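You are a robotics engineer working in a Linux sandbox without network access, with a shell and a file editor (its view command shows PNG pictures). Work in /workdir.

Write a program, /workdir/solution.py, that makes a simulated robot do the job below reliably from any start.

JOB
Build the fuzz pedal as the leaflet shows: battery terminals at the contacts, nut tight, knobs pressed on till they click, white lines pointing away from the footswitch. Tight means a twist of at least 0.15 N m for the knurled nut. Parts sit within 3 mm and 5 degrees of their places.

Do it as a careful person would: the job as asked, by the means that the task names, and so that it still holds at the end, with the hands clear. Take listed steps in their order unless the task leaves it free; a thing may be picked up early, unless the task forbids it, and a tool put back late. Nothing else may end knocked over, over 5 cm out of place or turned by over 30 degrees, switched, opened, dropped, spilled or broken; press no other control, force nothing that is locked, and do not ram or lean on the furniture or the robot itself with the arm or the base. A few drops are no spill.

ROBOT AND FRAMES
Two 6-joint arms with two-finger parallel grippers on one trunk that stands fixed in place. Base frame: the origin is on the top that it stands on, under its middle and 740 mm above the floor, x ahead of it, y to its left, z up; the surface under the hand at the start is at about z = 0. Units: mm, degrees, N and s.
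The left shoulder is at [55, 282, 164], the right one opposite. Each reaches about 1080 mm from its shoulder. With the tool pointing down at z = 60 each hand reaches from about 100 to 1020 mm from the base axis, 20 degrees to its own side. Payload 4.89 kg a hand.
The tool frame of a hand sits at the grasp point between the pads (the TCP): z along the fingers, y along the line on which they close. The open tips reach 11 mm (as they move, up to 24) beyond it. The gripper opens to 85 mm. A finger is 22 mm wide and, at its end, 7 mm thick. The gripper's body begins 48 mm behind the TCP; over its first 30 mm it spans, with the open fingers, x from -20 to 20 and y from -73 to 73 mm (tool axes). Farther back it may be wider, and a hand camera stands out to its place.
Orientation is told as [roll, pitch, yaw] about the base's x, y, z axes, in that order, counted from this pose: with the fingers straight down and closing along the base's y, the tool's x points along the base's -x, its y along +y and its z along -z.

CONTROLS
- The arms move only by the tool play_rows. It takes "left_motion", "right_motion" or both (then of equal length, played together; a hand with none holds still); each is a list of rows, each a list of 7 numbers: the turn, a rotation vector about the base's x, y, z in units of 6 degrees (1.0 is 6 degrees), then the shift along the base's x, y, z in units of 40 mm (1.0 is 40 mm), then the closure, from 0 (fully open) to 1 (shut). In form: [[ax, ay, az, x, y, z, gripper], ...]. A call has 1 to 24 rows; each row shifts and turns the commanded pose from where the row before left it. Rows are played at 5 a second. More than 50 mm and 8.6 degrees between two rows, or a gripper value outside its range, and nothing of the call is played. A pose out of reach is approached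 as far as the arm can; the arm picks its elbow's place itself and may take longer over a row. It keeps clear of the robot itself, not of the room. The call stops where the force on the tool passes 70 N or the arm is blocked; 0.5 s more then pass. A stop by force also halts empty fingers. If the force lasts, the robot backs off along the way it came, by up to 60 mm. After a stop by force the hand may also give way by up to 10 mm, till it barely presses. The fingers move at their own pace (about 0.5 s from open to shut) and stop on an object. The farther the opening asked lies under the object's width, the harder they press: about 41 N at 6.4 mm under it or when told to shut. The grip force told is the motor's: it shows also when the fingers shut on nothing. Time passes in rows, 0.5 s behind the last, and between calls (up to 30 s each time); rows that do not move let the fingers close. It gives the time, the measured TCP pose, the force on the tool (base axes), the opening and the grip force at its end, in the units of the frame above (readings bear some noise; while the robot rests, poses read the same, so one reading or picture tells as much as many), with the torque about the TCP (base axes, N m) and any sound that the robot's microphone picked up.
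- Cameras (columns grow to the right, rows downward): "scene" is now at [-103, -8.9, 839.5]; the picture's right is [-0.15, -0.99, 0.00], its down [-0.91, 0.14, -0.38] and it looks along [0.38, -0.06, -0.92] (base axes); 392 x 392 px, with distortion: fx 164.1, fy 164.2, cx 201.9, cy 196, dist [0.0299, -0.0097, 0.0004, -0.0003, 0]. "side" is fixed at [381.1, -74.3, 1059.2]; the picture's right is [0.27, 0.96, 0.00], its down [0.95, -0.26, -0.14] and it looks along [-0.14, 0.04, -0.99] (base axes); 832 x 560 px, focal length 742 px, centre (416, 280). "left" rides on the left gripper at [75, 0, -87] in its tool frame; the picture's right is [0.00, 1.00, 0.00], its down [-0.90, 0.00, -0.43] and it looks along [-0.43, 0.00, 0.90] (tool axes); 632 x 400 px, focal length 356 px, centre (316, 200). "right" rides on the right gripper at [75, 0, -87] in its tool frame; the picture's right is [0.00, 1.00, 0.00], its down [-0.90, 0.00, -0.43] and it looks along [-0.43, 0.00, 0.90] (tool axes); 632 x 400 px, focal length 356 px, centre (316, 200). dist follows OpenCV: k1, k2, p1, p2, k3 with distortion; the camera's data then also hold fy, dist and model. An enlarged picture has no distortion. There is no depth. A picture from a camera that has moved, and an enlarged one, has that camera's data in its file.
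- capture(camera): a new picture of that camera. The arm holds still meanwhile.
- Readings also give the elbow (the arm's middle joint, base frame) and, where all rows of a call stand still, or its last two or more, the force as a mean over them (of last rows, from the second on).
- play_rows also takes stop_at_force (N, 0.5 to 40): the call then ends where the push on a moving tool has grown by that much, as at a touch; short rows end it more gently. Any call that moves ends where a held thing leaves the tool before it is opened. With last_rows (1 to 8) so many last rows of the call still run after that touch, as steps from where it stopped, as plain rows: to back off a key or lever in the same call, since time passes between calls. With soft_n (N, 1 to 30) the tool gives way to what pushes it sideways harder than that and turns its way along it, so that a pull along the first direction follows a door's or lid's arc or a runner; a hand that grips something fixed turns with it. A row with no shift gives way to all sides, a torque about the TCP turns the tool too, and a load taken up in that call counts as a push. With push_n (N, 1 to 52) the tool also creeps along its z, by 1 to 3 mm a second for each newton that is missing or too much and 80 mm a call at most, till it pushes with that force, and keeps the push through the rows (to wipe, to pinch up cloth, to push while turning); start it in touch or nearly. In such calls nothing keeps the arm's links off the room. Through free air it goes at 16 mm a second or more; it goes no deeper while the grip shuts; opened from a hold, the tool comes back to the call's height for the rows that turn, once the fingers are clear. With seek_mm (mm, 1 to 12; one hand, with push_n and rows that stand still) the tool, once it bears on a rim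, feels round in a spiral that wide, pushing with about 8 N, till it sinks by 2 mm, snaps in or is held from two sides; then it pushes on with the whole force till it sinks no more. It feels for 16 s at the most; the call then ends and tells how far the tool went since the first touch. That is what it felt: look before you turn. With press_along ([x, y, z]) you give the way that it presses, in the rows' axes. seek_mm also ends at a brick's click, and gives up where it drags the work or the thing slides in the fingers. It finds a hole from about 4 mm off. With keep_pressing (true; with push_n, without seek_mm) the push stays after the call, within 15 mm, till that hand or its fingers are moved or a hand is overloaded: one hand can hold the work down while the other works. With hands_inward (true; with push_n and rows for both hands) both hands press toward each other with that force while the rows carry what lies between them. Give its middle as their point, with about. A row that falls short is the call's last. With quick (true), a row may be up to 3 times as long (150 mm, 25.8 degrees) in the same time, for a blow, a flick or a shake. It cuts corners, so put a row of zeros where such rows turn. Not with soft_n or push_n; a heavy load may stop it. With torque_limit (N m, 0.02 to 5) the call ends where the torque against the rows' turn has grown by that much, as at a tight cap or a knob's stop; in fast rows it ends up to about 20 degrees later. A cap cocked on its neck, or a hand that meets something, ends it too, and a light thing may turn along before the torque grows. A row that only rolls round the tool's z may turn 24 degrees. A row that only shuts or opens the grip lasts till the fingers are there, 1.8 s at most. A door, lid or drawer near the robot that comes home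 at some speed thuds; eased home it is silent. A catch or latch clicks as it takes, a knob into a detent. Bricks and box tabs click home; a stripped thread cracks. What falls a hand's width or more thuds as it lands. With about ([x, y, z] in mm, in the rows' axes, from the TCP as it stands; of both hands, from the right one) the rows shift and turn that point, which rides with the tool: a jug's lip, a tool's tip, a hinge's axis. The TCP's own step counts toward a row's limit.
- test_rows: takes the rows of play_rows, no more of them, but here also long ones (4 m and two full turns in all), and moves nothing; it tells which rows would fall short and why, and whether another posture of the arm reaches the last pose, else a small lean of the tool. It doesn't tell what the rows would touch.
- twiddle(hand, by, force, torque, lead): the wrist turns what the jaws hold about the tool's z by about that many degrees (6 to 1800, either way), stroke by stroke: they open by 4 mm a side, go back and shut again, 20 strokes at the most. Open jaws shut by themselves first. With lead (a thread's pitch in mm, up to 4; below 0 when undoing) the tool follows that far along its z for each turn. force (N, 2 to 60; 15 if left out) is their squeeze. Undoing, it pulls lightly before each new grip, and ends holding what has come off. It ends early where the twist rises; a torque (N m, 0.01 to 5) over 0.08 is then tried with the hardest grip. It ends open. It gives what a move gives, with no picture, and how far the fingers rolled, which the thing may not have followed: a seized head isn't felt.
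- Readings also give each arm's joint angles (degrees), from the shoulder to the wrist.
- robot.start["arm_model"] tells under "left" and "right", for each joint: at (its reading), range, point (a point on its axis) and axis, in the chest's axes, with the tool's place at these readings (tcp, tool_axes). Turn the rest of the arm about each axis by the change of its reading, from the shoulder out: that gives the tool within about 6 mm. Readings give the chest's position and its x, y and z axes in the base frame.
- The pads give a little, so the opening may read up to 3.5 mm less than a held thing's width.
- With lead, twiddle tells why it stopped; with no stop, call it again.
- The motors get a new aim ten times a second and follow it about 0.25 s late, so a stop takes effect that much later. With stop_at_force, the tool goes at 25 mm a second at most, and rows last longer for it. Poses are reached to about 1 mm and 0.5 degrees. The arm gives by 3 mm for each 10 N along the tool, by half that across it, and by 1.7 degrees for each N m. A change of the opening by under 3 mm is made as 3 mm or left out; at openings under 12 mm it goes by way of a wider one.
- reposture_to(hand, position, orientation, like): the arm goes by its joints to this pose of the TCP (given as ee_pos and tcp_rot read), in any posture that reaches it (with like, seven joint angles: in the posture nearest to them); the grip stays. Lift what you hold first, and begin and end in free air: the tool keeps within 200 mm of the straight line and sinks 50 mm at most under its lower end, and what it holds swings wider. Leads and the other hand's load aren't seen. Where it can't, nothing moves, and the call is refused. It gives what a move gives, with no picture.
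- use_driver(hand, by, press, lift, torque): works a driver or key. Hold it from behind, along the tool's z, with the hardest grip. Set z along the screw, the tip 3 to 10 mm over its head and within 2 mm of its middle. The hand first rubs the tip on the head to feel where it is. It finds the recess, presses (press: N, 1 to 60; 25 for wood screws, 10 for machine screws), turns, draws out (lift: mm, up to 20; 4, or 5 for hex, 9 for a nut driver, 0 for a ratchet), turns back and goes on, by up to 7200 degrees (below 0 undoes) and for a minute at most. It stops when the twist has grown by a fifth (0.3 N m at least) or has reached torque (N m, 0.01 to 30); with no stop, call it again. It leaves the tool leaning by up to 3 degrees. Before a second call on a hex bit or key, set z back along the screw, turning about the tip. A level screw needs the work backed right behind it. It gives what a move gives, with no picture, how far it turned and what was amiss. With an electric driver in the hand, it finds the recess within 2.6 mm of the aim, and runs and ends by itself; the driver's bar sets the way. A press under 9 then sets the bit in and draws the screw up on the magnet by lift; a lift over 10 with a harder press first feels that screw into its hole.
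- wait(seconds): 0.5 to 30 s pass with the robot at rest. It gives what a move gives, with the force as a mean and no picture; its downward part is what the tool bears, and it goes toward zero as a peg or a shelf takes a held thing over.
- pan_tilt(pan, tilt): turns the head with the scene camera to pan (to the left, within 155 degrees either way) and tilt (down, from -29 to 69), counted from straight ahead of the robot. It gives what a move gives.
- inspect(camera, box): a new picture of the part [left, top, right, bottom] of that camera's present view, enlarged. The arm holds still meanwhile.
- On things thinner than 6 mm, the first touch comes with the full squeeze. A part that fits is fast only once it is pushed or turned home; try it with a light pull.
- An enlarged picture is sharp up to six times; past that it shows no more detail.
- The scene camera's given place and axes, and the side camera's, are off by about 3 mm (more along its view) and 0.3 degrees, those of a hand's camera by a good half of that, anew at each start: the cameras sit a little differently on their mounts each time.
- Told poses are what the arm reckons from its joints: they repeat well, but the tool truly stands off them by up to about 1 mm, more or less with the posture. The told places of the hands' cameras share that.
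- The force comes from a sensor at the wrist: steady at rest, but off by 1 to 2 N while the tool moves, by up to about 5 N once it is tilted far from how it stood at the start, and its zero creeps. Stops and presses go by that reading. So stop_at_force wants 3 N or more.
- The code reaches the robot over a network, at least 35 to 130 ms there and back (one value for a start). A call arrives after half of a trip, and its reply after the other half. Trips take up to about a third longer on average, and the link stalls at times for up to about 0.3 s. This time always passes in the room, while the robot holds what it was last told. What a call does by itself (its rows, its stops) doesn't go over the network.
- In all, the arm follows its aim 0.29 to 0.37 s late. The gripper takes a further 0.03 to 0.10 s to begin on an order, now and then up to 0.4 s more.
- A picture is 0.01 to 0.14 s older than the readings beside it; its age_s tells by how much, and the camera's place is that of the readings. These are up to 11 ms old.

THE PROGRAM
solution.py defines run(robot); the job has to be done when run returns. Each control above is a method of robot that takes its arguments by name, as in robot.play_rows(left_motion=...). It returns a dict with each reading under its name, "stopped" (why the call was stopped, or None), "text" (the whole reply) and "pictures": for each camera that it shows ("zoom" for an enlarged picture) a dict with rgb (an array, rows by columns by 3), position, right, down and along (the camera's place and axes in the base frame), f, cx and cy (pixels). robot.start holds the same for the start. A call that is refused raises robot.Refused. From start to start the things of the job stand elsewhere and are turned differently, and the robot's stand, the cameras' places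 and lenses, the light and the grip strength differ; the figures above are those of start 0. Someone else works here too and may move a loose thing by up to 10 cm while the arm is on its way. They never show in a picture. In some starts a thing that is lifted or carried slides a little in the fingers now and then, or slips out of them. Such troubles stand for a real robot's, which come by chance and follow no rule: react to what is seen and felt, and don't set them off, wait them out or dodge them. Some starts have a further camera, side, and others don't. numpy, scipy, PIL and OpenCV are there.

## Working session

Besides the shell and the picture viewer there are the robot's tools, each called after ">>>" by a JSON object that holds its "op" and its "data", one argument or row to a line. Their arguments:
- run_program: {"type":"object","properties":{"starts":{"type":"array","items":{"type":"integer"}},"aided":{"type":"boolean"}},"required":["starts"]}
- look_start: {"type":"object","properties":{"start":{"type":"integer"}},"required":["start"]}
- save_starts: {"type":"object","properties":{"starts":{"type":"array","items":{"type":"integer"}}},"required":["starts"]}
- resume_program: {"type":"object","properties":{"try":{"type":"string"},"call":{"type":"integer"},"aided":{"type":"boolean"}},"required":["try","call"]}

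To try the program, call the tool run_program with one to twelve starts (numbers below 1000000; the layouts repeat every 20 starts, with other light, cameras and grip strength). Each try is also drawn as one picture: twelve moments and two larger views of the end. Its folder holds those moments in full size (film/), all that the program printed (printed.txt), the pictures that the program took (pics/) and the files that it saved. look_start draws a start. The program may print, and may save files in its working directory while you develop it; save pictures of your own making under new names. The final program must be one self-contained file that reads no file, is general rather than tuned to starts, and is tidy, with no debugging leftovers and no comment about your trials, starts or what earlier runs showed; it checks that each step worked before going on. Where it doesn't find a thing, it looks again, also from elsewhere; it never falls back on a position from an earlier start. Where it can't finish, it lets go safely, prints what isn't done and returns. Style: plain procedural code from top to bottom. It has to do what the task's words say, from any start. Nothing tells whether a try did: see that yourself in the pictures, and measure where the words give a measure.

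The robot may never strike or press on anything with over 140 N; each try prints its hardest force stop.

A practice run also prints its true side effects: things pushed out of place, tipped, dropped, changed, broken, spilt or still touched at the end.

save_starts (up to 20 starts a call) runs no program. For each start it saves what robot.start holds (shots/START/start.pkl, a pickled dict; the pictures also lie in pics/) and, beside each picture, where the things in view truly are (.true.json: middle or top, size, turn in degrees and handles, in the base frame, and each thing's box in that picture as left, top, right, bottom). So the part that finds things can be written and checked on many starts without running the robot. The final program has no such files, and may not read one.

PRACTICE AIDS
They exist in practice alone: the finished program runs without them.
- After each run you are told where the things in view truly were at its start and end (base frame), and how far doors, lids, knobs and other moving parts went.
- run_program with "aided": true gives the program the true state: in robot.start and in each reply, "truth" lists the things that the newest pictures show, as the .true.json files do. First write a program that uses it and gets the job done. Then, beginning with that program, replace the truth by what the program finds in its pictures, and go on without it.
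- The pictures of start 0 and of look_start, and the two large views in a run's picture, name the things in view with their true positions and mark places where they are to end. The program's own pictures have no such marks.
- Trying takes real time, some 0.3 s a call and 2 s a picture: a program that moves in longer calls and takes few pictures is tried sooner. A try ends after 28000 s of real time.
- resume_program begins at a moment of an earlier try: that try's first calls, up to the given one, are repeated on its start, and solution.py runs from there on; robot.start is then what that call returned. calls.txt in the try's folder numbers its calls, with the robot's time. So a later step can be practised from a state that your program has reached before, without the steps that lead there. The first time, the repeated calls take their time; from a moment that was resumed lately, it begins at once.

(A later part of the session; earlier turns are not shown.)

>>> {"op": "run_program", "data": {
  "starts": [210,211,212,213,214,215,216,217,218,219,220,221]
}}

```text
start 210: the program ran to its end; ended at 512 s after 389 calls; force stops 0; side effects: none; picture: runs/054_start210/film.png
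truly, at the start (base frame, mm): pedal chassis middle [232.0, -97.0, 29.0], turned -32.0 degrees; block battery middle [342.0, 112.0, 9.0], turned 143.0 degrees; circuit board middle [293.0, 143.0, 15.0], turned -166.0 degrees; pedal shell middle [69.0, -206.0, 16.0], turned 55.0 degrees; knurled nut middle [463.0, 78.0, 5.0], turned -19.0 degrees; pointer knob middle [381.0, -356.0, 8.0], turned -40.0 degrees; pointer knob middle [331.0, -293.0, 8.0], turned 50.0 degrees; pointer knob middle [379.0, -129.0, 8.0], turned 54.0 degrees; pedal leaflet middle [582.0, -196.0, 133.0], turned -91.0 degrees; board rest middle [303.0, 45.0, 8.0], turned -90.0 degrees
truly, at the end (base frame, mm): pedal chassis middle [234.0, -98.0, 29.0], turned -32.0 degrees; block battery middle [245.0, -82.0, 15.0], turned -31.0 degrees; circuit board middle [245.0, -81.0, 40.0], turned -32.0 degrees; pedal shell middle [234.0, -99.0, 22.0], turned -32.0 degrees; knurled nut middle [214.0, -131.0, 43.0], turned -71.0 degrees; pointer knob middle [266.0, -74.0, 50.0], turned -31.0 degrees; pointer knob middle [241.0, -58.0, 50.0], turned -32.0 degrees; pointer knob middle [238.0, -92.0, 50.0], turned -32.0 degrees; board rest middle [303.0, 45.0, 8.0], turned -90.0 degrees; pedal leaflet middle [582.0, -196.0, 133.0], turned -91.0 degrees
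The pedal is built.

start 211: the program ran to its end; ended at 511 s after 395 calls; force stops 0; side effects: none; picture: runs/054_start211/film.png
truly, at the start (base frame, mm): pedal chassis middle [197.0, 38.0, 29.0], turned 16.0 degrees; block battery middle [51.0, 213.0, 9.0], turned -162.0 degrees; circuit board middle [411.0, 146.0, 15.0], turned 25.0 degrees; pedal shell middle [402.0, 28.0, 16.0], turned -5.0 degrees; knurled nut middle [422.0, 243.0, 5.0], turned -66.0 degrees; pointer knob middle [320.0, -133.0, 8.0], turned 1.0 degrees; pointer knob middle [289.0, -90.0, 8.0], turned -162.0 degrees; pointer knob middle [280.0, -21.0, 8.0], turned 173.0 degrees; pickup cover middle [378.0, 470.0, 10.0], turned -87.0 degrees; pedal leaflet middle [581.0, 88.0, 133.0], turned -85.0 degrees; steel pole middle [293.0, 440.0, 17.0], turned -90.0 degrees; steel pole middle [293.0, 410.0, 17.0], turned -90.0 degrees; pickup leaflet middle [627.0, 660.0, 133.0], turned -90.0 degrees; steel pole middle [293.0, 470.0, 17.0], turned -90.0 degrees; steel pole middle [293.0, 500.0, 17.0], turned -90.0 degrees; steel pole middle [293.0, 530.0, 17.0], turned -90.0 degrees
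truly, at the end (base frame, mm): pedal chassis middle [198.0, 40.0, 29.0], turned 16.0 degrees; block battery middle [193.0, 59.0, 15.0], turned 16.0 degrees; circuit board middle [192.0, 60.0, 40.0], turned 16.0 degrees; pedal shell middle [198.0, 40.0, 22.0], turned 16.0 degrees; knurled nut middle [209.0, 4.0, 43.0], turned -72.0 degrees; pointer knob middle [202.0, 80.0, 50.0], turned 15.0 degrees; pointer knob middle [173.0, 72.0, 50.0], turned 16.0 degrees; pointer knob middle [196.0, 48.0, 50.0], turned 16.0 degrees; pedal leaflet middle [581.0, 88.0, 133.0], turned -85.0 degrees; board rest middle [303.0, 145.0, 8.0], turned -90.0 degrees
The pedal is built.

start 212: the program ran to its end; ended at 585 s after 480 calls; force stops 0; side effects: none; picture: runs/054_start212/film.png
truly, at the start (base frame, mm): pedal chassis middle [441.0, 14.0, 29.0], turned 58.0 degrees; block battery middle [256.0, 276.0, 9.0], turned 11.0 degrees; circuit board middle [307.0, -158.0, 26.0], turned 97.0 degrees; pedal shell middle [182.0, -25.0, 16.0], turned 32.0 degrees; knurled nut middle [310.0, 276.0, 5.0], turned -124.0 degrees; pointer knob middle [178.0, -178.0, 8.0], turned 157.0 degrees; pointer knob middle [487.0, -207.0, 8.0], turned 156.0 degrees; pedal leaflet middle [627.0, 82.0, 133.0], turned -88.0 degrees; pickup leaflet middle [627.0, 660.0, 133.0], turned -90.0 degrees; pickup cover middle [378.0, 470.0, 10.0], turned -87.0 degrees
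truly, at the end (base frame, mm): pedal chassis middle [443.0, 14.0, 29.0], turned 57.0 degrees; block battery middle [426.0, 26.0, 15.0], turned 58.0 degrees; circuit board middle [426.0, 26.0, 40.0], turned 57.0 degrees; pedal shell middle [444.0, 15.0, 22.0], turned 57.0 degrees; knurled nut middle [475.0, -6.0, 43.0], turned -89.0 degrees; pointer knob middle [404.0, 22.0, 50.0], turned 59.0 degrees; pointer knob middle [420.0, 48.0, 50.0], turned 57.0 degrees; pointer knob middle [437.0, 19.0, 50.0], turned 57.0 degrees; board rest middle [303.0, 145.0, 8.0], turned -90.0 degrees; pedal leaflet middle [627.0, 82.0, 133.0], turned -88.0 degrees
The pedal is built.

start 213: the program ran to its end; ended at 542 s after 414 calls; force stops 1, the hardest at 70 N; side effects: none; picture: runs/054_start213/film.png
truly, at the start (base frame, mm): pedal chassis middle [228.0, 43.0, 29.0], turned 64.0 degrees; block battery middle [117.0, 175.0, 9.0], turned -124.0 degrees; circuit board middle [294.0, 326.0, 15.0], turned -178.0 degrees; pedal shell middle [119.0, -103.0, 16.0], turned -71.0 degrees; knurled nut middle [271.0, 220.0, 5.0], turned -8.0 degrees; pointer knob middle [226.0, -124.0, 8.0], turned 126.0 degrees; pointer knob middle [183.0, -177.0, 8.0], turned -87.0 degrees; pointer knob middle [130.0, -224.0, 8.0], turned 59.0 degrees; pedal leaflet middle [533.0, 27.0, 133.0], turned -91.0 degrees; pickup leaflet middle [527.0, 660.0, 133.0], turned -90.0 degrees; board rest middle [203.0, 145.0, 8.0], turned -90.0 degrees; pickup cover middle [278.0, 470.0, 10.0], turned -87.0 degrees
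truly, at the end (base frame, mm): pedal chassis middle [232.0, 42.0, 29.0], turned 63.0 degrees; block battery middle [214.0, 52.0, 15.0], turned 63.0 degrees; circuit board middle [214.0, 52.0, 40.0], turned 63.0 degrees; pedal shell middle [232.0, 43.0, 22.0], turned 63.0 degrees; knurled nut middle [266.0, 25.0, 43.0], turned 35.0 degrees; pointer knob middle [225.0, 46.0, 50.0], turned 64.0 degrees; pointer knob middle [192.0, 46.0, 50.0], turned 64.0 degrees; pointer knob middle [205.0, 73.0, 50.0], turned 65.0 degrees; pedal leaflet middle [533.0, 27.0, 133.0], turned -91.0 degrees; board rest middle [203.0, 145.0, 8.0], turned -90.0 degrees
The pedal is built.

start 214: the program ran to its end; ended at 524 s after 401 calls; force stops 0; side effects: none; picture: runs/054_start214/film.png
truly, at the start (base frame, mm): pedal chassis middle [348.0, -74.0, 29.0], turned 178.0 degrees; block battery middle [294.0, 185.0, 9.0], turned 136.0 degrees; circuit board middle [252.0, -17.0, 22.0], turned 29.0 degrees; pedal shell middle [429.0, -289.0, 16.0], turned 91.0 degrees; knurled nut middle [319.0, 85.0, 5.0], turned -150.0 degrees; pointer knob middle [105.0, -55.0, 8.0], turned -29.0 degrees; pointer knob middle [260.0, -101.0, 8.0], turned 37.0 degrees; pointer knob middle [385.0, -192.0, 8.0], turned -87.0 degrees; pedal leaflet middle [533.0, 34.0, 133.0], turned -94.0 degrees; pickup cover middle [328.0, 420.0, 10.0], turned -87.0 degrees; steel pole middle [243.0, 360.0, 17.0], turned -90.0 degrees; board rest middle [210.0, 40.0, 8.0], turned -100.0 degrees; steel pole middle [243.0, 390.0, 17.0], turned -90.0 degrees
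truly, at the end (base frame, mm): pedal chassis middle [350.0, -72.0, 29.0], turned 176.0 degrees; block battery middle [348.0, -92.0, 15.0], turned 177.0 degrees; circuit board middle [349.0, -93.0, 40.0], turned 177.0 degrees; pedal shell middle [349.0, -71.0, 22.0], turned 176.0 degrees; knurled nut middle [352.0, -34.0, 43.0], turned 6.0 degrees; pointer knob middle [333.0, -109.0, 50.0], turned 178.0 degrees; pointer knob middle [349.0, -80.0, 50.0], turned 177.0 degrees; pointer knob middle [363.0, -111.0, 50.0], turned 176.0 degrees; pedal leaflet middle [533.0, 34.0, 133.0], turned -94.0 degrees; board rest middle [210.0, 41.0, 8.0], turned -100.0 degrees
The pedal is built.

start 215: the program ran to its end; ended at 526 s after 411 calls; force stops 1, the hardest at 70 N; side effects: none; picture: runs/054_start215/film.png
truly, at the start (base frame, mm): pedal chassis middle [157.0, -196.0, 29.0], turned 2.0 degrees; block battery middle [225.0, 276.0, 9.0], turned -169.0 degrees; circuit board middle [316.0, 171.0, 15.0], turned -13.0 degrees; pedal shell middle [343.0, -160.0, 16.0], turned 108.0 degrees; knurled nut middle [293.0, 22.0, 5.0], turned -170.0 degrees; pointer knob middle [233.0, -174.0, 8.0], turned 170.0 degrees; pointer knob middle [219.0, -218.0, 8.0], turned -109.0 degrees; pointer knob middle [272.0, -312.0, 8.0], turned 9.0 degrees; pedal leaflet middle [549.0, -23.0, 133.0], turned -97.0 degrees; board rest middle [253.0, 95.0, 8.0], turned -90.0 degrees
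truly, at the end (base frame, mm): pedal chassis middle [158.0, -198.0, 29.0], turned 2.0 degrees; block battery middle [158.0, -178.0, 15.0], turned 2.0 degrees; circuit board middle [158.0, -178.0, 40.0], turned 2.0 degrees; pedal shell middle [159.0, -199.0, 22.0], turned 2.0 degrees; knurled nut middle [160.0, -236.0, 43.0], turned 172.0 degrees; pointer knob middle [142.0, -161.0, 50.0], turned 4.0 degrees; pointer knob middle [158.0, -191.0, 50.0], turned 2.0 degrees; pointer knob middle [172.0, -160.0, 50.0], turned 3.0 degrees; pedal leaflet middle [549.0, -23.0, 133.0], turned -97.0 degrees; board rest middle [253.0, 95.0, 8.0], turned -90.0 degrees
The pedal is built.

start 216: the program ran to its end; ended at 854 s after 681 calls; force stops 0; side effects: none; picture: runs/054_start216/film.png
truly, at the start (base frame, mm): pedal chassis middle [132.0, -28.0, 29.0], turned -25.0 degrees; block battery middle [247.0, 274.0, 9.0], turned -62.0 degrees; circuit board middle [163.0, 157.0, 15.0], turned 117.0 degrees; pedal shell middle [337.0, -276.0, 16.0], turned -157.0 degrees; knurled nut middle [435.0, 88.0, 5.0], turned -9.0 degrees; pointer knob middle [322.0, -50.0, 8.0], turned 49.0 degrees; pointer knob middle [216.0, -154.0, 8.0], turned 52.0 degrees; pointer knob middle [471.0, -270.0, 8.0], turned -57.0 degrees; pedal leaflet middle [629.0, 4.0, 133.0], turned -89.0 degrees; board rest middle [303.0, 95.0, 8.0], turned -90.0 degrees; pickup cover middle [378.0, 420.0, 10.0], turned -87.0 degrees; steel pole middle [293.0, 360.0, 17.0], turned -90.0 degrees
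truly, at the end (base frame, mm): pedal chassis middle [133.0, -29.0, 29.0], turned -24.0 degrees; block battery middle [142.0, -11.0, 15.0], turned -24.0 degrees; circuit board middle [141.0, -10.0, 40.0], turned -24.0 degrees; pedal shell middle [132.0, -29.0, 22.0], turned -24.0 degrees; knurled nut middle [117.0, -64.0, 43.0], turned -53.0 degrees; pointer knob middle [135.0, 12.0, 50.0], turned -24.0 degrees; pointer knob middle [136.0, -21.0, 50.0], turned -23.0 degrees; pointer knob middle [162.0, 0.0, 50.0], turned -25.0 degrees; board rest middle [303.0, 95.0, 8.0], turned -90.0 degrees; pedal leaflet middle [629.0, 4.0, 133.0], turned -89.0 degrees
The pedal is built.

start 217: the program ran to its end; ended at 507 s after 409 calls; force stops 0; side effects: none; picture: runs/054_start217/film.png
truly, at the start (base frame, mm): pedal chassis middle [142.0, -110.0, 29.0], turned -4.0 degrees; block battery middle [105.0, 94.0, 9.0], turned -39.0 degrees; circuit board middle [428.0, 136.0, 15.0], turned -165.0 degrees; pedal shell middle [224.0, -363.0, 16.0], turned 12.0 degrees; knurled nut middle [425.0, 214.0, 5.0], turned 95.0 degrees; pointer knob middle [276.0, -18.0, 8.0], turned 51.0 degrees; pointer knob middle [312.0, -144.0, 8.0], turned -55.0 degrees; pointer knob middle [420.0, -113.0, 8.0], turned -75.0 degrees; pedal leaflet middle [586.0, -94.0, 133.0], turned -88.0 degrees; pickup cover middle [378.0, 370.0, 10.0], turned -87.0 degrees; steel pole middle [293.0, 310.0, 17.0], turned -90.0 degrees; steel pole middle [293.0, 340.0, 17.0], turned -90.0 degrees; steel pole middle [293.0, 370.0, 17.0], turned -90.0 degrees; steel pole middle [253.0, 310.0, 17.0], turned -90.0 degrees; steel pole middle [293.0, 400.0, 17.0], turned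 -90.0 degrees; steel pole middle [253.0, 340.0, 17.0], turned -90.0 degrees
truly, at the end (base frame, mm): pedal chassis middle [144.0, -112.0, 29.0], turned -4.0 degrees; block battery middle [146.0, -92.0, 15.0], turned -4.0 degrees; circuit board middle [145.0, -92.0, 40.0], turned -4.0 degrees; pedal shell middle [144.0, -113.0, 22.0], turned -5.0 degrees; knurled nut middle [141.0, -150.0, 43.0], turned 70.0 degrees; pointer knob middle [144.0, -105.0, 50.0], turned -4.0 degrees; pointer knob middle [132.0, -74.0, 50.0], turned -4.0 degrees; pointer knob middle [162.0, -76.0, 50.0], turned -4.0 degrees; board rest middle [303.0, 45.0, 8.0], turned -90.0 degrees; pedal leaflet middle [586.0, -94.0, 133.0], turned -88.0 degrees
The pedal is built.

start 218: the program ran to its end; ended at 519 s after 415 calls; force stops 0; side effects: none; picture: runs/054_start218/film.png
truly, at the start (base frame, mm): pedal chassis middle [333.0, 55.0, 29.0], turned 72.0 degrees; block battery middle [295.0, 225.0, 9.0], turned 148.0 degrees; circuit board middle [364.0, -97.0, 15.0], turned 175.0 degrees; pedal shell middle [136.0, 77.0, 16.0], turned -118.0 degrees; knurled nut middle [403.0, 260.0, 5.0], turned -45.0 degrees; pointer knob middle [269.0, -145.0, 8.0], turned 17.0 degrees; pointer knob middle [269.0, -50.0, 8.0], turned 62.0 degrees; pointer knob middle [414.0, -36.0, 8.0], turned 98.0 degrees; pedal leaflet middle [614.0, 111.0, 133.0], turned -87.0 degrees; pickup cover middle [378.0, 470.0, 10.0], turned -87.0 degrees; steel pole middle [293.0, 410.0, 17.0], turned -90.0 degrees; steel pole middle [293.0, 440.0, 17.0], turned -90.0 degrees; pickup leaflet middle [627.0, 660.0, 133.0], turned -90.0 degrees; steel pole middle [293.0, 470.0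, 17.0], turned -90.0 degrees; steel pole middle [253.0, 410.0, 17.0], turned -90.0 degrees
truly, at the end (base frame, mm): pedal chassis middle [335.0, 55.0, 29.0], turned 71.0 degrees; block battery middle [316.0, 61.0, 15.0], turned 71.0 degrees; circuit board middle [316.0, 62.0, 40.0], turned 71.0 degrees; pedal shell middle [335.0, 55.0, 22.0], turned 71.0 degrees; knurled nut middle [371.0, 42.0, 43.0], turned 6.0 degrees; pointer knob middle [304.0, 81.0, 50.0], turned 70.0 degrees; pointer knob middle [295.0, 53.0, 50.0], turned 72.0 degrees; pointer knob middle [328.0, 58.0, 50.0], turned 71.0 degrees; board rest middle [303.0, 145.0, 8.0], turned -90.0 degrees; pedal leaflet middle [614.0, 111.0, 133.0], turned -87.0 degrees
The pedal is built.

start 219: the program ran to its end; ended at 516 s after 390 calls; force stops 0; side effects: none; picture: runs/054_start219/film.png
truly, at the start (base frame, mm): pedal chassis middle [176.0, 137.0, 29.0], turned 72.0 degrees; block battery middle [216.0, -7.0, 9.0], turned 97.0 degrees; circuit board middle [264.0, -151.0, 15.0], turned -88.0 degrees; pedal shell middle [244.0, -403.0, 16.0], turned -160.0 degrees; knurled nut middle [339.0, 84.0, 5.0], turned 107.0 degrees; pointer knob middle [134.0, -172.0, 8.0], turned -24.0 degrees; pointer knob middle [329.0, -210.0, 8.0], turned -83.0 degrees; pointer knob middle [308.0, -58.0, 8.0], turned 94.0 degrees; pedal leaflet middle [508.0, -152.0, 133.0], turned -87.0 degrees; pickup leaflet middle [577.0, 560.0, 133.0], turned -90.0 degrees; pickup cover middle [328.0, 370.0, 10.0], turned -87.0 degrees
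truly, at the end (base frame, mm): pedal chassis middle [178.0, 138.0, 29.0], turned 70.0 degrees; block battery middle [159.0, 144.0, 15.0], turned 70.0 degrees; circuit board middle [159.0, 145.0, 40.0], turned 70.0 degrees; pedal shell middle [179.0, 138.0, 22.0], turned 70.0 degrees; knurled nut middle [214.0, 125.0, 43.0], turned 155.0 degrees; pointer knob middle [138.0, 136.0, 50.0], turned 70.0 degrees; pointer knob middle [148.0, 165.0, 50.0], turned 70.0 degrees; pointer knob middle [171.0, 140.0, 50.0], turned 71.0 degrees; pedal leaflet middle [508.0, -152.0, 133.0], turned -87.0 degrees; board rest middle [253.0, 45.0, 8.0], turned -90.0 degrees
The pedal is built.

start 220: the program ran to its end; ended at 540 s after 416 calls; force stops 0; side effects: none; picture: runs/054_start220/film.png
truly, at the start (base frame, mm): pedal chassis middle [277.0, -37.0, 29.0], turned -11.0 degrees; block battery middle [227.0, 186.0, 9.0], turned 108.0 degrees; circuit board middle [384.0, 74.0, 15.0], turned -56.0 degrees; pedal shell middle [137.0, 34.0, 16.0], turned -29.0 degrees; knurled nut middle [404.0, 171.0, 5.0], turned 60.0 degrees; pointer knob middle [108.0, -238.0, 8.0], turned 43.0 degrees; pointer knob middle [210.0, -210.0, 8.0], turned 67.0 degrees; pointer knob middle [317.0, -127.0, 8.0], turned -83.0 degrees; pedal leaflet middle [564.0, -8.0, 133.0], turned -89.0 degrees; pickup cover middle [328.0, 420.0, 10.0], turned -87.0 degrees; board rest middle [253.0, 95.0, 8.0], turned -90.0 degrees
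truly, at the end (base frame, mm): pedal chassis middle [280.0, -38.0, 29.0], turned -11.0 degrees; block battery middle [284.0, -18.0, 15.0], turned -11.0 degrees; circuit board middle [284.0, -18.0, 40.0], turned -11.0 degrees; pedal shell middle [281.0, -39.0, 22.0], turned -11.0 degrees; knurled nut middle [273.0, -75.0, 43.0], turned 28.0 degrees; pointer knob middle [302.0, -4.0, 50.0], turned -10.0 degrees; pointer knob middle [273.0, 2.0, 50.0], turned -11.0 degrees; pointer knob middle [282.0, -30.0, 50.0], turned -11.0 degrees; pedal leaflet middle [564.0, -8.0, 133.0], turned -89.0 degrees; board rest middle [253.0, 95.0, 8.0], turned -90.0 degrees
The pedal is built.

start 221: the program ran to its end; ended at 468 s after 385 calls; force stops 1, the hardest at 70 N; side effects: none; picture: runs/054_start221/film.png
truly, at the start (base frame, mm): pedal chassis middle [217.0, -62.0, 29.0], turned -146.0 degrees; block battery middle [161.0, 146.0, 9.0], turned -68.0 degrees; circuit board middle [327.0, 163.0, 15.0], turned -133.0 degrees; pedal shell middle [415.0, -75.0, 16.0], turned -29.0 degrees; knurled nut middle [417.0, 37.0, 5.0], turned -118.0 degrees; pointer knob middle [196.0, -315.0, 8.0], turned -154.0 degrees; pointer knob middle [417.0, -223.0, 8.0], turned 58.0 degrees; pointer knob middle [234.0, -170.0, 8.0], turned 164.0 degrees; pedal leaflet middle [624.0, -132.0, 133.0], turned -89.0 degrees; pickup cover middle [378.0, 370.0, 10.0], turned -87.0 degrees; board rest middle [303.0, 45.0, 8.0], turned -90.0 degrees; steel pole middle [293.0, 310.0, 17.0], turned -90.0 degrees; steel pole middle [293.0, 340.0, 17.0], turned -90.0 degrees; pickup leaflet middle [627.0, 560.0, 133.0], turned -90.0 degrees; steel pole middle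 [293.0, 370.0, 17.0], turned -90.0 degrees; steel pole middle [253.0, 310.0, 17.0], turned -90.0 degrees
truly, at the end (base frame, mm): pedal chassis middle [218.0, -65.0, 29.0], turned -148.0 degrees; block battery middle [229.0, -82.0, 15.0], turned -148.0 degrees; circuit board middle [229.0, -83.0, 40.0], turned -148.0 degrees; pedal shell middle [218.0, -65.0, 22.0], turned -148.0 degrees; knurled nut middle [198.0, -33.0, 43.0], turned 73.0 degrees; pointer knob middle [225.0, -105.0, 50.0], turned -148.0 degrees; pointer knob middle [251.0, -89.0, 50.0], turned -148.0 degrees; pointer knob middle [222.0, -72.0, 50.0], turned -148.0 degrees; board rest middle [303.0, 45.0, 8.0], turned -90.0 degrees; pedal leaflet middle [624.0, -132.0, 133.0], turned -89.0 degrees
The pedal is built.
```

View /workdir/runs/054_start216/film.png

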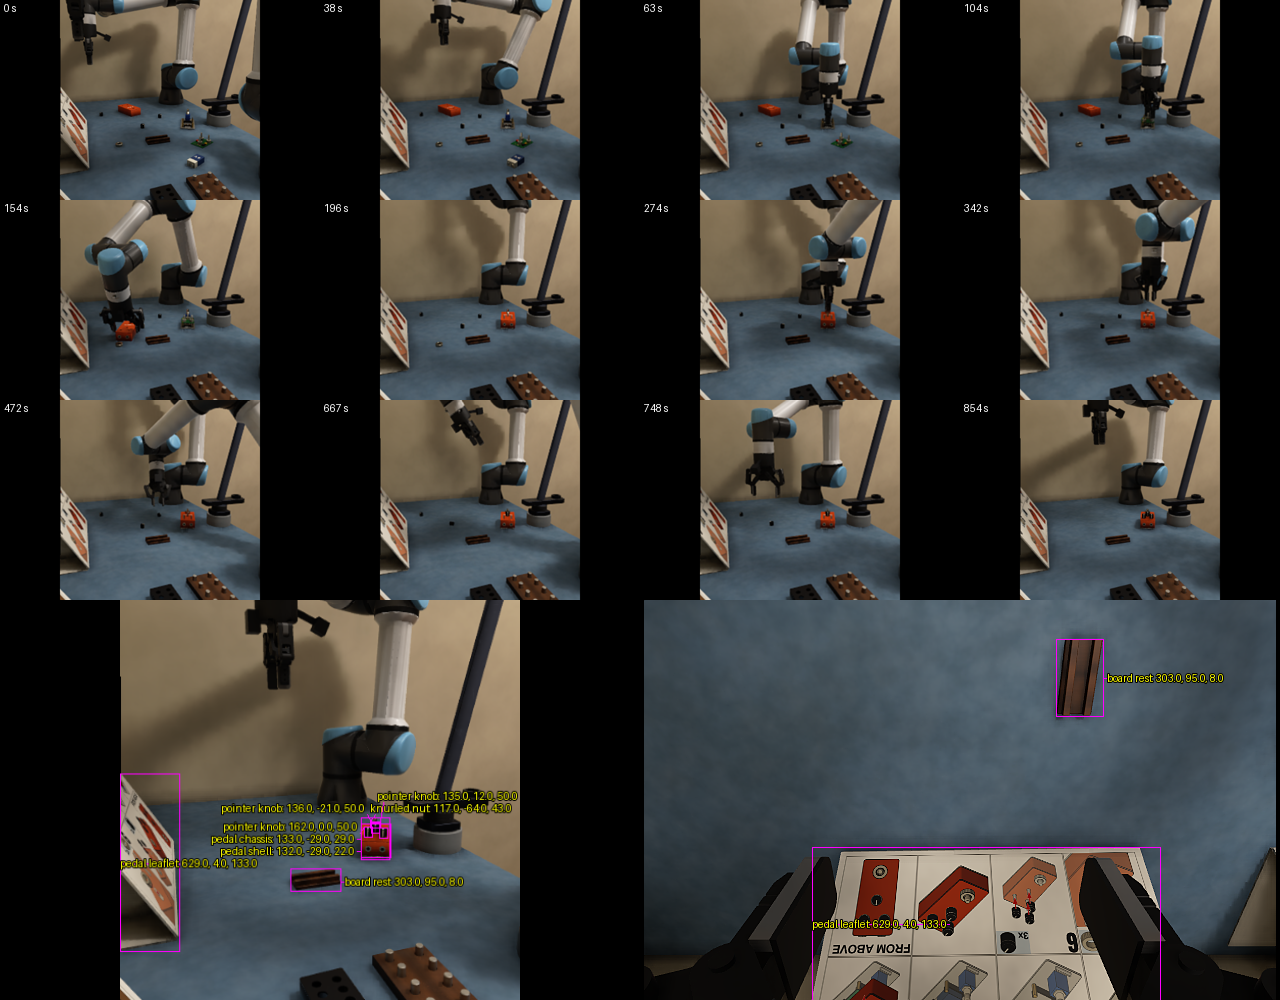

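```bash
cd /workdir && ls runs/054_start216 && cat runs/054_start216/printed.txt && head -5 runs/054_start216/calls.txt && for s in 210 211 212 213 214 215 216 217 218 219 220 221; do echo $s $(grep -c . runs/054_start$s/calls.txt) $(grep -c twiddle runs/054_start$s/calls.txt); done; grep -il "stop" runs/054_start21*/calls.txt
```

```text
calls.txt
film
film.png
pics
printed.txt
solution.py
The pedal is built.
1 0.9 s play_rows
2 1.8 s play_rows
3 3.0 s play_rows
4 3.9 s play_rows
5 4.8 s play_rows
210 389 0
211 395 0
212 480 0
213 414 0
214 401 0
215 411 0
216 681 0
217 409 0
218 415 0
219 390 0
220 416 0
221 385 0
```

```bash
cd /workdir && awk '$2>325 && $2<700 {printf "%s:%s:%s ", $1, int($2), substr($4,1,4)}' runs/054_start216/calls.txt | fold -w 220; echo; ls runs/054_start216/pics | wc -l; cat dev/mont.py | head -30
```

```text
246:329:play 247:330:play 248:331:play 249:332:play 250:333:play 251:333:test 252:338:play 253:342:play 254:342:insp 255:342:test 256:343:play 257:343:insp 258:344:play 259:346:play 260:347:play 261:352:play 262:353:play
 263:354:play 264:360:play 265:363:play 266:367:play 267:368:play 268:369:play 269:370:play 270:371:play 271:371:test 272:373:play 273:373:insp 274:374:test 275:375:play 276:375:insp 277:376:play 278:378:play 279:379:pla
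y 280:380:play 281:383:play 282:385:play 283:388:play 284:389:play 285:391:play 286:393:play 287:394:play 288:396:play 289:399:play 290:401:play 291:404:play 292:405:play 293:407:play 294:408:play 295:409:play 296:410:pl
ay 297:411:play 298:412:play 299:412:test 300:413:play 301:413:insp 302:414:insp 303:416:play 304:416:test 305:418:play 306:418:insp 307:419:play 308:420:play 309:423:play 310:423:insp 311:425:play 312:425:insp 313:426:p
lay 314:427:test 315:427:play 316:428:play 317:429:play 318:431:play 319:431:test 320:434:play 321:434:capt 322:434:test 323:436:play 324:436:capt 325:436:test 326:438:play 327:438:capt 328:438:test 329:440:play 330:440:
capt 331:440:test 332:441:play 333:441:capt 334:441:test 335:442:play 336:443:capt 337:443:test 338:448:play 339:448:insp 340:448:test 341:450:play 342:450:insp 343:450:test 344:453:play 345:453:insp 346:453:test 347:455
:play 348:455:insp 349:455:test 350:457:play 351:457:insp 352:469:play 353:469:test 354:471:play 355:471:insp 356:471:play 357:473:play 358:476:play 359:476:insp 360:477:play 361:477:insp 362:479:play 363:479:test 364:48
2:play 365:487:play 366:489:play 367:490:play 368:491:play 369:492:play 370:492:test 371:496:play 372:496:capt 373:496:test 374:498:play 375:498:capt 376:498:test 377:500:play 378:500:capt 379:500:test 380:502:play 381:5
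02:capt 382:502:test 383:503:play 384:503:capt 385:504:test 386:505:play 387:505:capt 388:506:test 389:510:play 390:510:insp 391:510:test 392:513:play 393:513:insp 394:513:test 395:515:play 396:515:insp 397:515:test 398:
517:play 399:518:insp 400:518:test 401:520:play 402:520:insp 403:532:play 404:532:test 405:537:play 406:539:play 407:539:insp 408:540:play 409:541:play 410:544:play 411:544:insp 412:545:play 413:545:insp 414:547:play 415
:547:test 416:550:play 417:550:insp 418:550:insp 419:550:test 420:551:play 421:551:insp 422:552:insp 423:553:play 424:556:play 425:557:play 426:558:play 427:559:play 428:559:test 429:560:play 430:560:insp 431:560:insp 43
2:562:play 433:562:test 434:563:play 435:565:play 436:567:play 437:568:play 438:569:play 439:571:play 440:571:test 441:572:play 442:572:insp 443:572:insp 444:574:play 445:574:test 446:577:play 447:577:insp 448:578:play 4
49:579:play 450:582:play 451:582:insp 452:583:play 453:583:insp 454:585:play 455:585:test 456:587:play 457:589:play 458:590:play 459:591:play 460:591:test 461:596:play 462:596:capt 463:596:test 464:597:play 465:597:capt 
466:597:test 467:599:play 468:599:capt 469:600:test 470:601:play 471:601:capt 472:601:test 473:603:play 474:603:capt 475:603:test 476:604:play 477:604:capt 478:605:test 479:610:play 480:610:insp 481:610:test 482:612:play
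 483:612:insp 484:612:test 485:614:play 486:614:insp 487:614:test 488:617:play 489:617:insp 490:617:test 491:619:play 492:619:insp 493:632:play 494:632:test 495:637:play 496:637:insp 497:638:play 498:640:play 499:642:pla
y 500:642:insp 501:644:play 502:644:insp 503:645:play 504:645:test 505:648:play 506:654:play 507:655:play 508:656:play 509:657:play 510:658:play 511:658:test 512:661:play 513:661:capt 514:661:test 515:663:play 516:663:ca
pt 517:663:test 518:665:play 519:665:capt 520:665:test 521:667:play 522:667:capt 523:667:test 524:668:play 525:668:capt 526:668:test 527:670:play 528:670:capt 529:671:test 530:675:play 531:675:insp 532:675:test 533:677:p
lay 534:677:insp 535:677:test 536:680:play 537:680:insp 538:680:test 539:682:play 540:682:insp 541:682:test 542:685:play 543:685:insp 544:695:play 545:695:test 
362
import sys
from PIL import Image
out=sys.argv[1]; n=int(sys.argv[2]); fs=sys.argv[3:]
ims=[Image.open(f) for f in fs]
w=max(i.width for i in ims); h=max(i.height for i in ims)
W=Image.new('RGB',(w*n,h*((len(ims)+n-1)//n)))
for i,im in enumerate(ims): W.paste(im,((i%n)*w,(i//n)*h))
if W.width>1900: W=W.resize((1900,int(W.height*1900/W.width)),Image.LANCZOS)
W.save(out)
```

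```bash
cd /workdir && cat src/p4_find.py
```

```text
# ---------------------------------------------------------------------------------------------
# Finding the parts and the obstacles
# ---------------------------------------------------------------------------------------------

CELL = 3.0
CELLS = np.stack(np.meshgrid(np.arange(-60, 660, CELL), np.arange(-510, 510, CELL), indexing="ij"), -1)
LEVEL = np.eye(3)[:2]
STILL = np.zeros((1, 3))
LEAFLET_SLOPE, LEAFLET_HEIGHT = 2.75, 270

# The patch that gives a part away: its colour, its area, and its middle in the part's frame.
PATCHES = {"shell": ("red", 8000, (0, 0, 28)), "board": ("green", 3100, (0, 0, 2)), "chassis": ("pale", 7000, (0, 0, 6)),
           "battery": ("pale", 480, (0, 17, 14)), "nut": ("pale", 480, (0, 0, 8)), "knob": ("dark", 290, (0, 0, 9))}
TINTS = {"red": RED, "green": GREEN, "pale": PALE, "dark": DARK}

# The score that a part's outline must reach in a picture. It is high for those that other things look like.
ENOUGH = {"chassis": 0.5, "battery": 0.5, "board": 0.4, "shell": 0.5, "nut": 0.71, "knob": 0.71}

# How a part may lie after a fall: its turns about its x and its y axis.
LEANS = range(-45, 46, 15)
LIES = {"battery": [*product(LEANS[1:-1], range(0, 180, 30))], "board": [*product(LEANS, [*LEANS, 180])],
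        "shell": [*product(LEANS, [*LEANS, 180]), (-90, 0), (90, 0), (0, -90), (0, 90)],
        "nut": [*product([0], range(0, 91, 18))], "knob": [*product([0], range(0, 181, 18))]}

# What shows of the round parts when they lie on their side.
SIDEWAYS = {"nut": [rod(0, 0, 11.7, 0, 9.1, 2 * GOLD)], "knob": SHAPES["knob"][:1]}

# Where a part bears a bright mark, which tells its top from its underside.
MARKS = {"battery": (0, -7, 17.2), "knob": (0, 0, 16.4)}

# The turns of the round parts that look different.
TURNS = {"nut": [0], "knob": range(0, 360, 8)}

OVERVIEWS = [tool_pose((x, y, 340), 0, pitch) for x, y, pitch in (
    (350, 190, 0), (240, 170, 30), (330, -40, 5), (220, -170, 35), (260, -280, 20), (350, -260, 0))]
CLOSER_VIEWS = [tool_pose((x, y, 230), 0, pitch) for x, y, pitch in (
    (350, -340, 0), (260, -250, 35), (350, -110, 0), (220, -90, 35),
    (220, 110, 35), (350, 110, 0), (350, 300, 0), (280, 260, 35))]


def work_with(hand):
    """Makes that hand the working one: the other is folded away, and its camera is calibrated once."""
    if hand != state["hand"]:
        set_width(state["hand"], OPEN)
        if not park(state["hand"]):
            return False
        state["hand"] = hand
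    if state["lens"][hand] is LENS:
        set_width(hand, OPEN)
        return any(travel(hand, tool) and calibrate(hand, enough) for enough in (0.9, 0.8) for tool in OVERVIEWS[::SIDE[hand]])
    return True


def new_part(name):
    """A part has a pose on the bench if that is known, or else may have one in the hand or a seat on the pedal.

    Once it has been handled, left_at is where a hand last had it.
    """
    return dict(name=name, solids=SHAPES[name], skin=skin(SHAPES[name]), patch=PATCHES[name],
                pose=None, in_hand=None, seat=None, left_at=None, tried=[])


def missing():
    """The loose parts whose place is not known."""
    return [part for part in state["parts"] if all(part[key] is None for key in ("pose", "in_hand", "seat"))]


def corners_of(part, pose, margin):
    low, high = part["skin"].min(0) - margin, part["skin"].max(0) + margin
    return apply(pose, (low + high) / 2 + grid(1, 1, np.diag(high - low) / 2))


def middle_of(part, pose):
    return corners_of(part, pose, 0).mean(0)


def neighbours(part, pose):
    """The solids of the other parts that stand near enough to hide some of this one."""
    return [(p["solids"], p["pose"]) for p in on_bench() if p is not part and gap(p["pose"], pose)[0] < 130]


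def covered(view, bodies, margin):
    """The pixels that are covered by these pairs of solids and their pose."""
    mask = np.zeros(view["size"][::-1], np.uint8)
    for solids, pose in bodies:
        for s in solids:
            points = apply(pose, s["mid"] + grid(1, 1, np.diag(s["half"] + margin)))
            points = points[apply(inv(view["camera"]), points)[:, 2] > 5]
            if len(points) > 2:
                cv2.fillConvexPoly(mask, cv2.convexHull(pixels(view, points).astype(np.int32)), 1)
    return mask > 0


def colours(view):
    """The pixels of each colour that matters, judged against the bench. The hand is left out."""
    sight = ~covered(view, view["own"], 1.5)
    logs = 2 * np.log(view["tone"])
    blue = logs[..., 2] - logs[..., 0]
    logs = logs - np.median(logs[sight & (blue > np.percentile(blue[sight], 80) - 0.25)], axis=0)
    blue, light = logs[..., 2] - logs[..., 0], logs.mean(2)
    green = 1.5 * (logs[..., 1] - light)
    masks = dict(any=sight, bench=(np.abs(blue) < 0.22) & (np.abs(green) < 0.15) & (light > -1.1) & (light < 0.55),
                 red=blue < -1.3, green=green > 0.3, dark=(light < -0.75) & (blue < -0.18) & (np.abs(green) < 0.2),
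                 pale=((blue < -0.25) & (blue > -0.95) & (light > -0.25)) | (light > 0.6))
    return {name: mask & sight for name, mask in masks.items()}


def laid_flat(view, mask, height=0):
    """The cells of the bench that lie under these pixels, if these show things at that height."""
    spots = pixels(view, np.dstack([CELLS, np.full(CELLS.shape[:2], height)])).astype(np.float32)
    return cv2.remap(mask.astype(np.float32), spots, None, cv2.INTER_LINEAR) > 0.5


def spread(cells, reach):
    return cv2.distanceTransform((~cells).astype(np.uint8), cv2.DIST_L2, 5) * CELL <= reach


def behind(bare):
    """The cells beyond the open bench, where the leaflets stand."""
    _, labels, stats, _ = cv2.connectedComponentsWithStats(bare.astype(np.uint8))
    bench = bare & (stats[labels, cv2.CC_STAT_AREA] > 8000 / CELL ** 2)
    return spread(~spread(bench, 60), 60) & (CELLS[..., 0] > 330)


def at_feet(places):
    """Whether these places lie at the foot of an arm or of the robot's post."""
    feet = (60, 420, 85), (60, -420, 85), (0, 0, 60)
    return np.any([norm(places - (x, y), axis=-1) < radius for x, y, radius in feet], axis=0)


def chart(views):
    """Maps the leaflets, and all else on the bench that is no known part."""
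    seen, bare = np.zeros((2, *CELLS.shape[:2]), bool)
    for view in views:
        masks, taken = colours(view), covered(view, [(p["solids"], p["pose"]) for p in on_bench()], 3)
        seen |= laid_flat(view, masks["any"])
        bare |= laid_flat(view, masks["any"] & (masks["bench"] | taken))
    tall = spread(behind(bare), 25) & ~bare
    low = cv2.morphologyEx((seen & ~bare & ~tall & ~at_feet(CELLS)).astype(np.uint8), cv2.MORPH_OPEN, np.ones((3, 3))) > 0
    rims = CELLS[low & spread(~low, 2 * CELL)]
    state["clutter"] = np.vstack([np.c_[rims, np.full(len(rims), z)] for z in (4, 11, 18)])
    heights = np.minimum(np.cumsum(tall, axis=0) * CELL * LEAFLET_SLOPE, LEAFLET_HEIGHT)
    tops = np.dstack([CELLS, heights])[::2, ::2][tall[::2, ::2]]
    columns = np.vstack([tops - depth * UP for depth in np.arange(0, LEAFLET_HEIGHT, 9)])
    state["leaflets"] = cKDTree(columns[columns[:, 2] > 0])


def patches(view, masks, beyond, part):
    """Patches of the part's colour and about its size, the likeliest first: their place, and how unsure it is."""
    colour, area, middle = part["patch"]
    taken = covered(view, [(p["solids"], p["pose"]) for p in on_bench()], 1.5)
    mask = cv2.morphologyEx((masks[colour] & ~taken).astype(np.uint8), cv2.MORPH_CLOSE, np.ones((3 if area < 1000 else 7,) * 2))
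    ground = (masks["bench"] | taken).astype(np.float32)
    found = []
    for rim in cv2.findContours(mask, cv2.RETR_EXTERNAL, cv2.CHAIN_APPROX_SIMPLE)[0]:
        rim = cv2.convexHull(rim)[:, 0]
        hull = on_level(view, rim, middle[2])[:, :2].astype(np.float32)
        size = cv2.contourArea(hull)
        if 0.4 < size / area < 2.6 and in_picture(view, rim, 1).all():
            place = np.array(cv2.minAreaRect(hull)[0])
            ring = place + (hull - place) * (1 + 7 / norm(hull - place, axis=1, keepdims=True))
            ring = np.linspace(ring, np.roll(ring, 1, axis=0), 4)
            ring = pixels(view, np.dstack([ring, np.full(ring.shape[:2], middle[2])])).astype(np.float32)
            alone = cv2.remap(ground, ring, None, cv2.INTER_LINEAR).mean() > (0.55 if area < 1000 else 0.2)
            if alone and not at_feet(place) and cdist([place], beyond).min(initial=99) > CELL:
                found.append((abs(np.log(size / area)), np.r_[place, middle[2]], 4 + abs(size - area) ** 0.5 / 2.5))
    return [patch[1:] for patch in sorted(found, key=lambda patch: patch[0])]


def resting(part, turn):
    """The part's pose when it is turned like that and touches the bench."""
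    return raised(frame(turn=turn), -apply(frame(turn=turn), part["skin"])[:, 2].min())


def levelled(part, pose):
    """The nearest pose in which the part lies flat on the bench."""
    axis = pose[:3, np.abs(pose[2, :3]).argmax()]
    turn = Rotation.align_vectors([UP], [axis * np.sign(axis[2])])[0].as_rotvec(degrees=True)
    lie = resting(part, turn_of(frame(turn=turn) @ pose))
    return frame((middle_of(part, pose) - middle_of(part, lie)) * (1, 1, 0)) @ lie


def toppled(pose):
    return pose[2, 2] < np.abs(pose[2, :3]).max()


def solids_of(part, pose):
    return SIDEWAYS.get(part["name"], part["solids"]) if abs(pose[2, 2]) < 0.7 else part["solids"]


def size_of(part):
    return np.ptp(part["skin"], axis=0).max()


def plain(part, pose):
    """The part's solids without its small details."""
    return [s for s in solids_of(part, pose) if s["half"].max() > size_of(part) / 18]


def leeway_of(part):
    """How a part on the bench may lie otherwise than thought. Only the board may be propped up."""
    return (5, 5, 3, 6, 6, 8) if part["name"] == "board" else (5, 5, 0.02, 0.02, 0.02, 8)


def distinct(found, count):
    """So many of the best scored poses that are turned differently."""
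    chosen = []
    for score, pose in found:
        if len(chosen) < count and all(gap(pose, other)[1] > 25 for _, other in chosen):
            chosen.append((score, pose))
    return chosen


def judge(views, part, pose, blockers):
    """The score of the part's outline at this pose, which is less if much of that is out of sight.

    Views from different sides may disagree a little on where it is.
    """
    solids, score, shown, whole = solids_of(part, pose), 0, 1e-6, 1
    for view in views:
        weight = outline(view, solids, pose, blockers)[2].sum()
        shifts = grid(1.6, 0.8, view["camera"][:3, :2].T) if len(views) > 1 else STILL
        score += weight * search([view], solids, [pose], shifts, 0.8, blockers)[0][0]
        shown += weight
        whole += outline(dict(view, own=(), centre=view["centre"] + 5000, size=view["size"] + 10000), solids, pose)[2].sum()
    return score / shown * min(1, 1.25 * shown / whole)


def best_fit(views, part, poses, leeway, step, blockers):
    """The best of the poses once each is fitted to the views, with its score. They may be off by about step."""
    reaches = (2 * step, 1.5 * step, step, 1.5, 1, 1)
    fitted = [fit(views, solids_of(part, pose), pose, leeway, blockers, reaches)[0] for _, pose in poses]
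    return max(((judge(views, part, pose, blockers), pose) for pose in fitted), key=lambda found: found[0])


def recognise(hand, part, place, reach):
    """Looks closely at a patch. It gives the part's pose if that stands there."""
    radius = norm(part["skin"][:, :2] - part["patch"][2][:2], axis=1).max()
    views = [look(hand, place + grid(1, 1, LEVEL) * (radius + reach + 6))]
    solids, blockers, step = plain(part, frame()), neighbours(part, frame(place)), np.clip(size_of(part) / 28, 1.0, 4)
    centred = frame(np.multiply(part["patch"][2], (-1, -1, 0)))
    poses = [frame((*place[:2], 0), yaw) @ centred for yaw in TURNS.get(part["name"], range(0, 360, 8))]
    found = distinct(search(views, solids, poses, grid(reach, step, LEVEL), step, blockers), 3)
    if part["name"] == "board":
        leans = [frame((0, 0, 0.55 * tilt), turn=tilt * frame(yaw=way)[:3, 0]) for tilt in (14, 28) for way in range(0, 360, 45)]
        propped = [pose @ lean for _, pose in found for lean in leans]
        found += search(views, solids, propped, grid(12, step, LEVEL), step, blockers)[:3]
    score, pose = best_fit(views, part, found, leeway_of(part), step, blockers)
    return pose if score > ENOUGH[part["name"]] else None


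def scan(hand):
    """Looks in the hand's present view for the missing parts that were never handled, and gives that view."""
    view = look(hand)
    masks = colours(view)
    beyond = CELLS[behind(laid_flat(view, masks["bench"]))]
    missed = set()
    for part in missing():
        if part["name"] not in missed and part["left_at"] is None:
            for place, reach in patches(view, masks, beyond, part)[:3]:
                part["pose"] = recognise(hand, part, place, reach)
                if part["pose"] is not None:
                    break
            else:
                missed.add(part["name"])
    return view


def survey(hand):
    """Finds the loose parts and the obstacles anew from high above."""
    views = []
    for tool in OVERVIEWS if state["aim"][hand][1, 3] > 0 else OVERVIEWS[::-1]:
        if travel(hand, tool):
            if not views:
                for part in on_bench():
                    if part is not state["pedal"] and part["left_at"] is None:
                        part["pose"] = None
            views.append(scan(hand))
    if len(views) == len(OVERVIEWS):
        chart(views)


def known(name):
    return [part for part in on_bench() if part["name"] == name]


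def locate(name):
    """The parts of that name whose place is known. If there is none, it is looked for from high above, then from nearer."""
    if not known(name):
        survey(state["hand"])
    for tool in CLOSER_VIEWS:
        if not known(name) and travel(state["hand"], tool):
            scan(state["hand"])
    return known(name)


def right_way_up(views, pose, mark):
    """The pose, or that pose turned over, whichever puts the mark on the face that shows more of a bright spot.

    A face that no view shows ranks between a blank one and a marked one.
    """
    ways, signs = (pose, pose @ frame((0, 0, mark[2]), turn=(0, 180, 0))), []
    for way in ways:
        contrasts = []
        for view in views:
            sight = apply(inv(way), view["camera"][:3, 3]) - mark
            if sight[2] > 0.33 * norm(sight) and in_picture(view, pixels(view, apply(way, mark)), 15):
                tone = brightness(view, apply(way, grid(4.5, 0.5, LEVEL) + mark)[None])
                contrasts.append(np.percentile(tone, 95) / np.percentile(tone, 60))
        signs.append(np.median(contrasts or 1.2))
    return ways[np.argmax(signs)]


def likeliest_lie(views, part, place):
    """The part's pose with its patch near that place, any way up, that agrees best with all of the views, with its score.

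    A pose in which it lies flat on the bench is preferred to one that needs a prop.
    """
    blockers, step, found, flat = neighbours(part, frame(place)), np.clip(size_of(part) / 14, 1.6, 6), [], []
    for pitch, roll in LIES[part["name"]]:
        lie = frame(turn=(pitch, 0, 0)) @ frame(turn=(0, roll, 0)) @ frame(np.negative(part["patch"][2]))
        poses = [frame(place, yaw) @ lie for yaw in range(0, 360, 15)]
        shifts = grid(6 + 2 * step, step, np.diag([1, 1, 2]))
        shifts = np.unique(np.maximum(shifts, (-99, -99, -apply(poses[0], part["skin"])[:, 2].min())), axis=0)
        ranked = search(views[::len(views) // 5 + 1], plain(part, lie), poses, shifts, step, blockers)
        found += ranked
        flat += distinct(ranked, 4) if pitch % 90 == roll % 90 == 0 else []
    found.sort(key=lambda scored: -scored[0])
    score, pose = best_fit(views, part, distinct(found, 6), (8, 8, 8, 15, 15, 15), step, blockers)
    flat = [(score, levelled(part, other)) for score, other in [(score, pose), *flat]]
    flat_score, flat_pose = best_fit(views, part, flat, leeway_of(part), step, blockers)
    if flat_score > score - 0.04:
        score, pose = flat_score, flat_pose
    return score, right_way_up(views, pose, MARKS[part["name"]]) if part["name"] in MARKS else pose


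def study(part, place):
    """Looks at a place from all round, with the hand that can do that best. It gives the part's pose if that lies there."""
    circle = [tool_pose((*place[:2], 150), yaw) @ frame((50, 0, 0)) for yaw in range(-150, 180, 30)]
    tools = {hand: [tool for tool in circle if room(hand, [tool])[0] > 0] for hand in SIDE}
    hand = max(SIDE, key=lambda hand: min(len(tools[hand]), 6) + 0.5 * (hand == state["hand"]))
    if not work_with(hand):
        return None
    around = place + grid(1, 1, np.eye(3)) * (12 + 0.7 * size_of(part))
    views = [look(hand, around) for tool in tools[hand][::len(tools[hand]) // 8 + 1] if travel(hand, tool)]
    score, pose = likeliest_lie(views, part, place) if len(views) > 1 else (0, None)
    return pose if score > (0.56 if part["name"] in SMALL else 0.46) else None


def suspects(views, part):
    """Places on and above the bench where the views agree on a patch of the part's colour, the likeliest first."""
    colour, area, _ = part["patch"]
    alike = [([s for s in p["solids"] if s["tint"] @ TINTS[colour] > 0.4], p["pose"]) for p in on_bench()]
    masks = [(view, colours(view), ~covered(view, alike, 1.5)) for view in views]
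    from_leaflets = state["leaflets"].query(np.dstack([CELLS, np.zeros(CELLS.shape[:2])]))[0]
    heights, size, votes = np.arange(6, 85, 6), int(area ** 0.5 / CELL) | 1, []
    for height in heights:
        seen = sum(laid_flat(view, mask["any"], height) for view, mask, _ in masks)
        share = sum(laid_flat(view, mask[colour] & unknown, height) for view, mask, unknown in masks) / (seen + 0.7)
        share *= from_leaflets > 4 + 0.6 * height
        votes.append(cv2.blur(share, (size, size)) - 2.4 * cv2.blur(share, (3 * size, 3 * size)))
    spots = np.dstack([CELLS, heights[np.argmax(votes, axis=0)]])
    merit = np.max(votes, axis=0) * ~at_feet(CELLS) * np.all(np.abs(CELLS - (265, 0)) < (295, 480), axis=-1)
    if part["left_at"] is not None:
        merit /= 1 + (norm(CELLS - part["left_at"], axis=-1) / 200) ** 2
    places = []
    while merit.max() > 0.04 and len(places) < 6:
        places.append(spots.reshape(-1, 3)[merit.argmax()])
        merit *= norm(CELLS - places[-1][:2], axis=-1) > 0.6 * size_of(part) + 10
    return places


def hunt(part, tools):
    """Looks from these tool poses for a part that may have fallen, and may lie any way up and on other things."""
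    set_width(state["hand"], OPEN)
    views = [look(state["hand"]) for tool in tools if travel(state["hand"], tool)]
    places, pedal = suspects(views, part) if views else [], state["pedal"]["pose"]
    if part["name"] == "battery" and pedal is not None:
        places += list(apply(pedal, [(0, y, 22) for y in (35, 5, -25)]))
    for place in places:
        part["pose"] = study(part, place)
        if part["pose"] is not None:
            part["left_at"] = part["pose"][:2, 3]
            break
    if len(views) >= len(OVERVIEWS) and part["pose"] is not None:
        chart(views)


def along_line(view, pose):
    """A knob's pose turned to the middle of its white line, as found on a row of cuts across that."""
    across, along = np.meshgrid(np.arange(-2.5, 2.51, 0.1), np.arange(1, 6.6, 0.5))
    tone = brightness(view, apply(pose, np.dstack([across, along, np.full_like(along, 16.6)])))
    white = np.clip((tone - tone.min(1, keepdims=True)) / (np.ptp(tone, axis=1, keepdims=True) + 1e-6), 0.3, 0.7) - 0.299
    return pose @ frame(yaw=-np.degrees(np.polyfit(along[:, 0], (white * across).sum(1) / white.sum(1), 1)[0]))


def examine(hand, part, poses, leeway, shifts=STILL):
    """Looks closely for the part near one of the poses, the likeliest first. It gives the pose that it has there, or None."""
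    solids, blockers = solids_of(part, poses[0]), neighbours(part, poses[0])
    view = look(hand, corners_of(part, poses[0], np.abs(shifts).max() + 4))
    best = search([view], solids, poses, shifts, 1, blockers)[0][1]
    found = []
    for start in [poses[0], best] if max(gap(poses[0], best)) > 0.1 else [best]:
        pose, share = fit([view], solids, start, leeway, blockers, (2, 1.4, 1, 0.7, 0.7, 0.7))
        found.append((share + search([view], solids, [pose], STILL, 0.8, blockers)[0][0], share, pose))
    merit, share, pose = max(found, key=lambda fitted: fitted[0])
    if part["name"] == "knob" and not toppled(pose):
        pose = along_line(view, along_line(view, pose))
    return pose if merit > 0.95 or share > 0.75 else None


def still_there(hand, part):
    """Whether a part on the bench lies about where it is thought to. Its pose is corrected, or else forgotten."""
    turns = [0] if toppled(part["pose"]) else TURNS.get(part["name"], [0, -5, 5, 180])
    poses = [part["pose"] @ frame(yaw=yaw) for yaw in turns]
    part["pose"] = examine(hand, part, poses, leeway_of(part), grid(8, 1, LEVEL))
    return part["pose"] is not None


def vantage(hand, part, tool):
    """A pose above the given one, and turned like it, from which the camera sees most of that part."""
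    choices = []
    for x, y in [(x, y) for x in (0, -25, 25, -50, 50) for y in (0, -40, 40, -80, 80)]:
        place = part["pose"][:3, 3] + tool[:3, :3] @ (x, y, 0)
        pose = frame((*(place - tool[:3, 3])[:2], 135 - tool[2, 3])) @ tool
        shown = outline(view_from(hand, pose, state["optics"][hand]), part["solids"], part["pose"])[2].sum()
        choices.append((shown * (1 - np.hypot(x, y) / 400), pose))
    for _, pose in sorted(choices, key=lambda choice: -choice[0]):
        if min(room(hand, [pose], reading(hand, "width"), load())) > 0:
            return pose
    return raised(tool, 135 - tool[2, 3])
```

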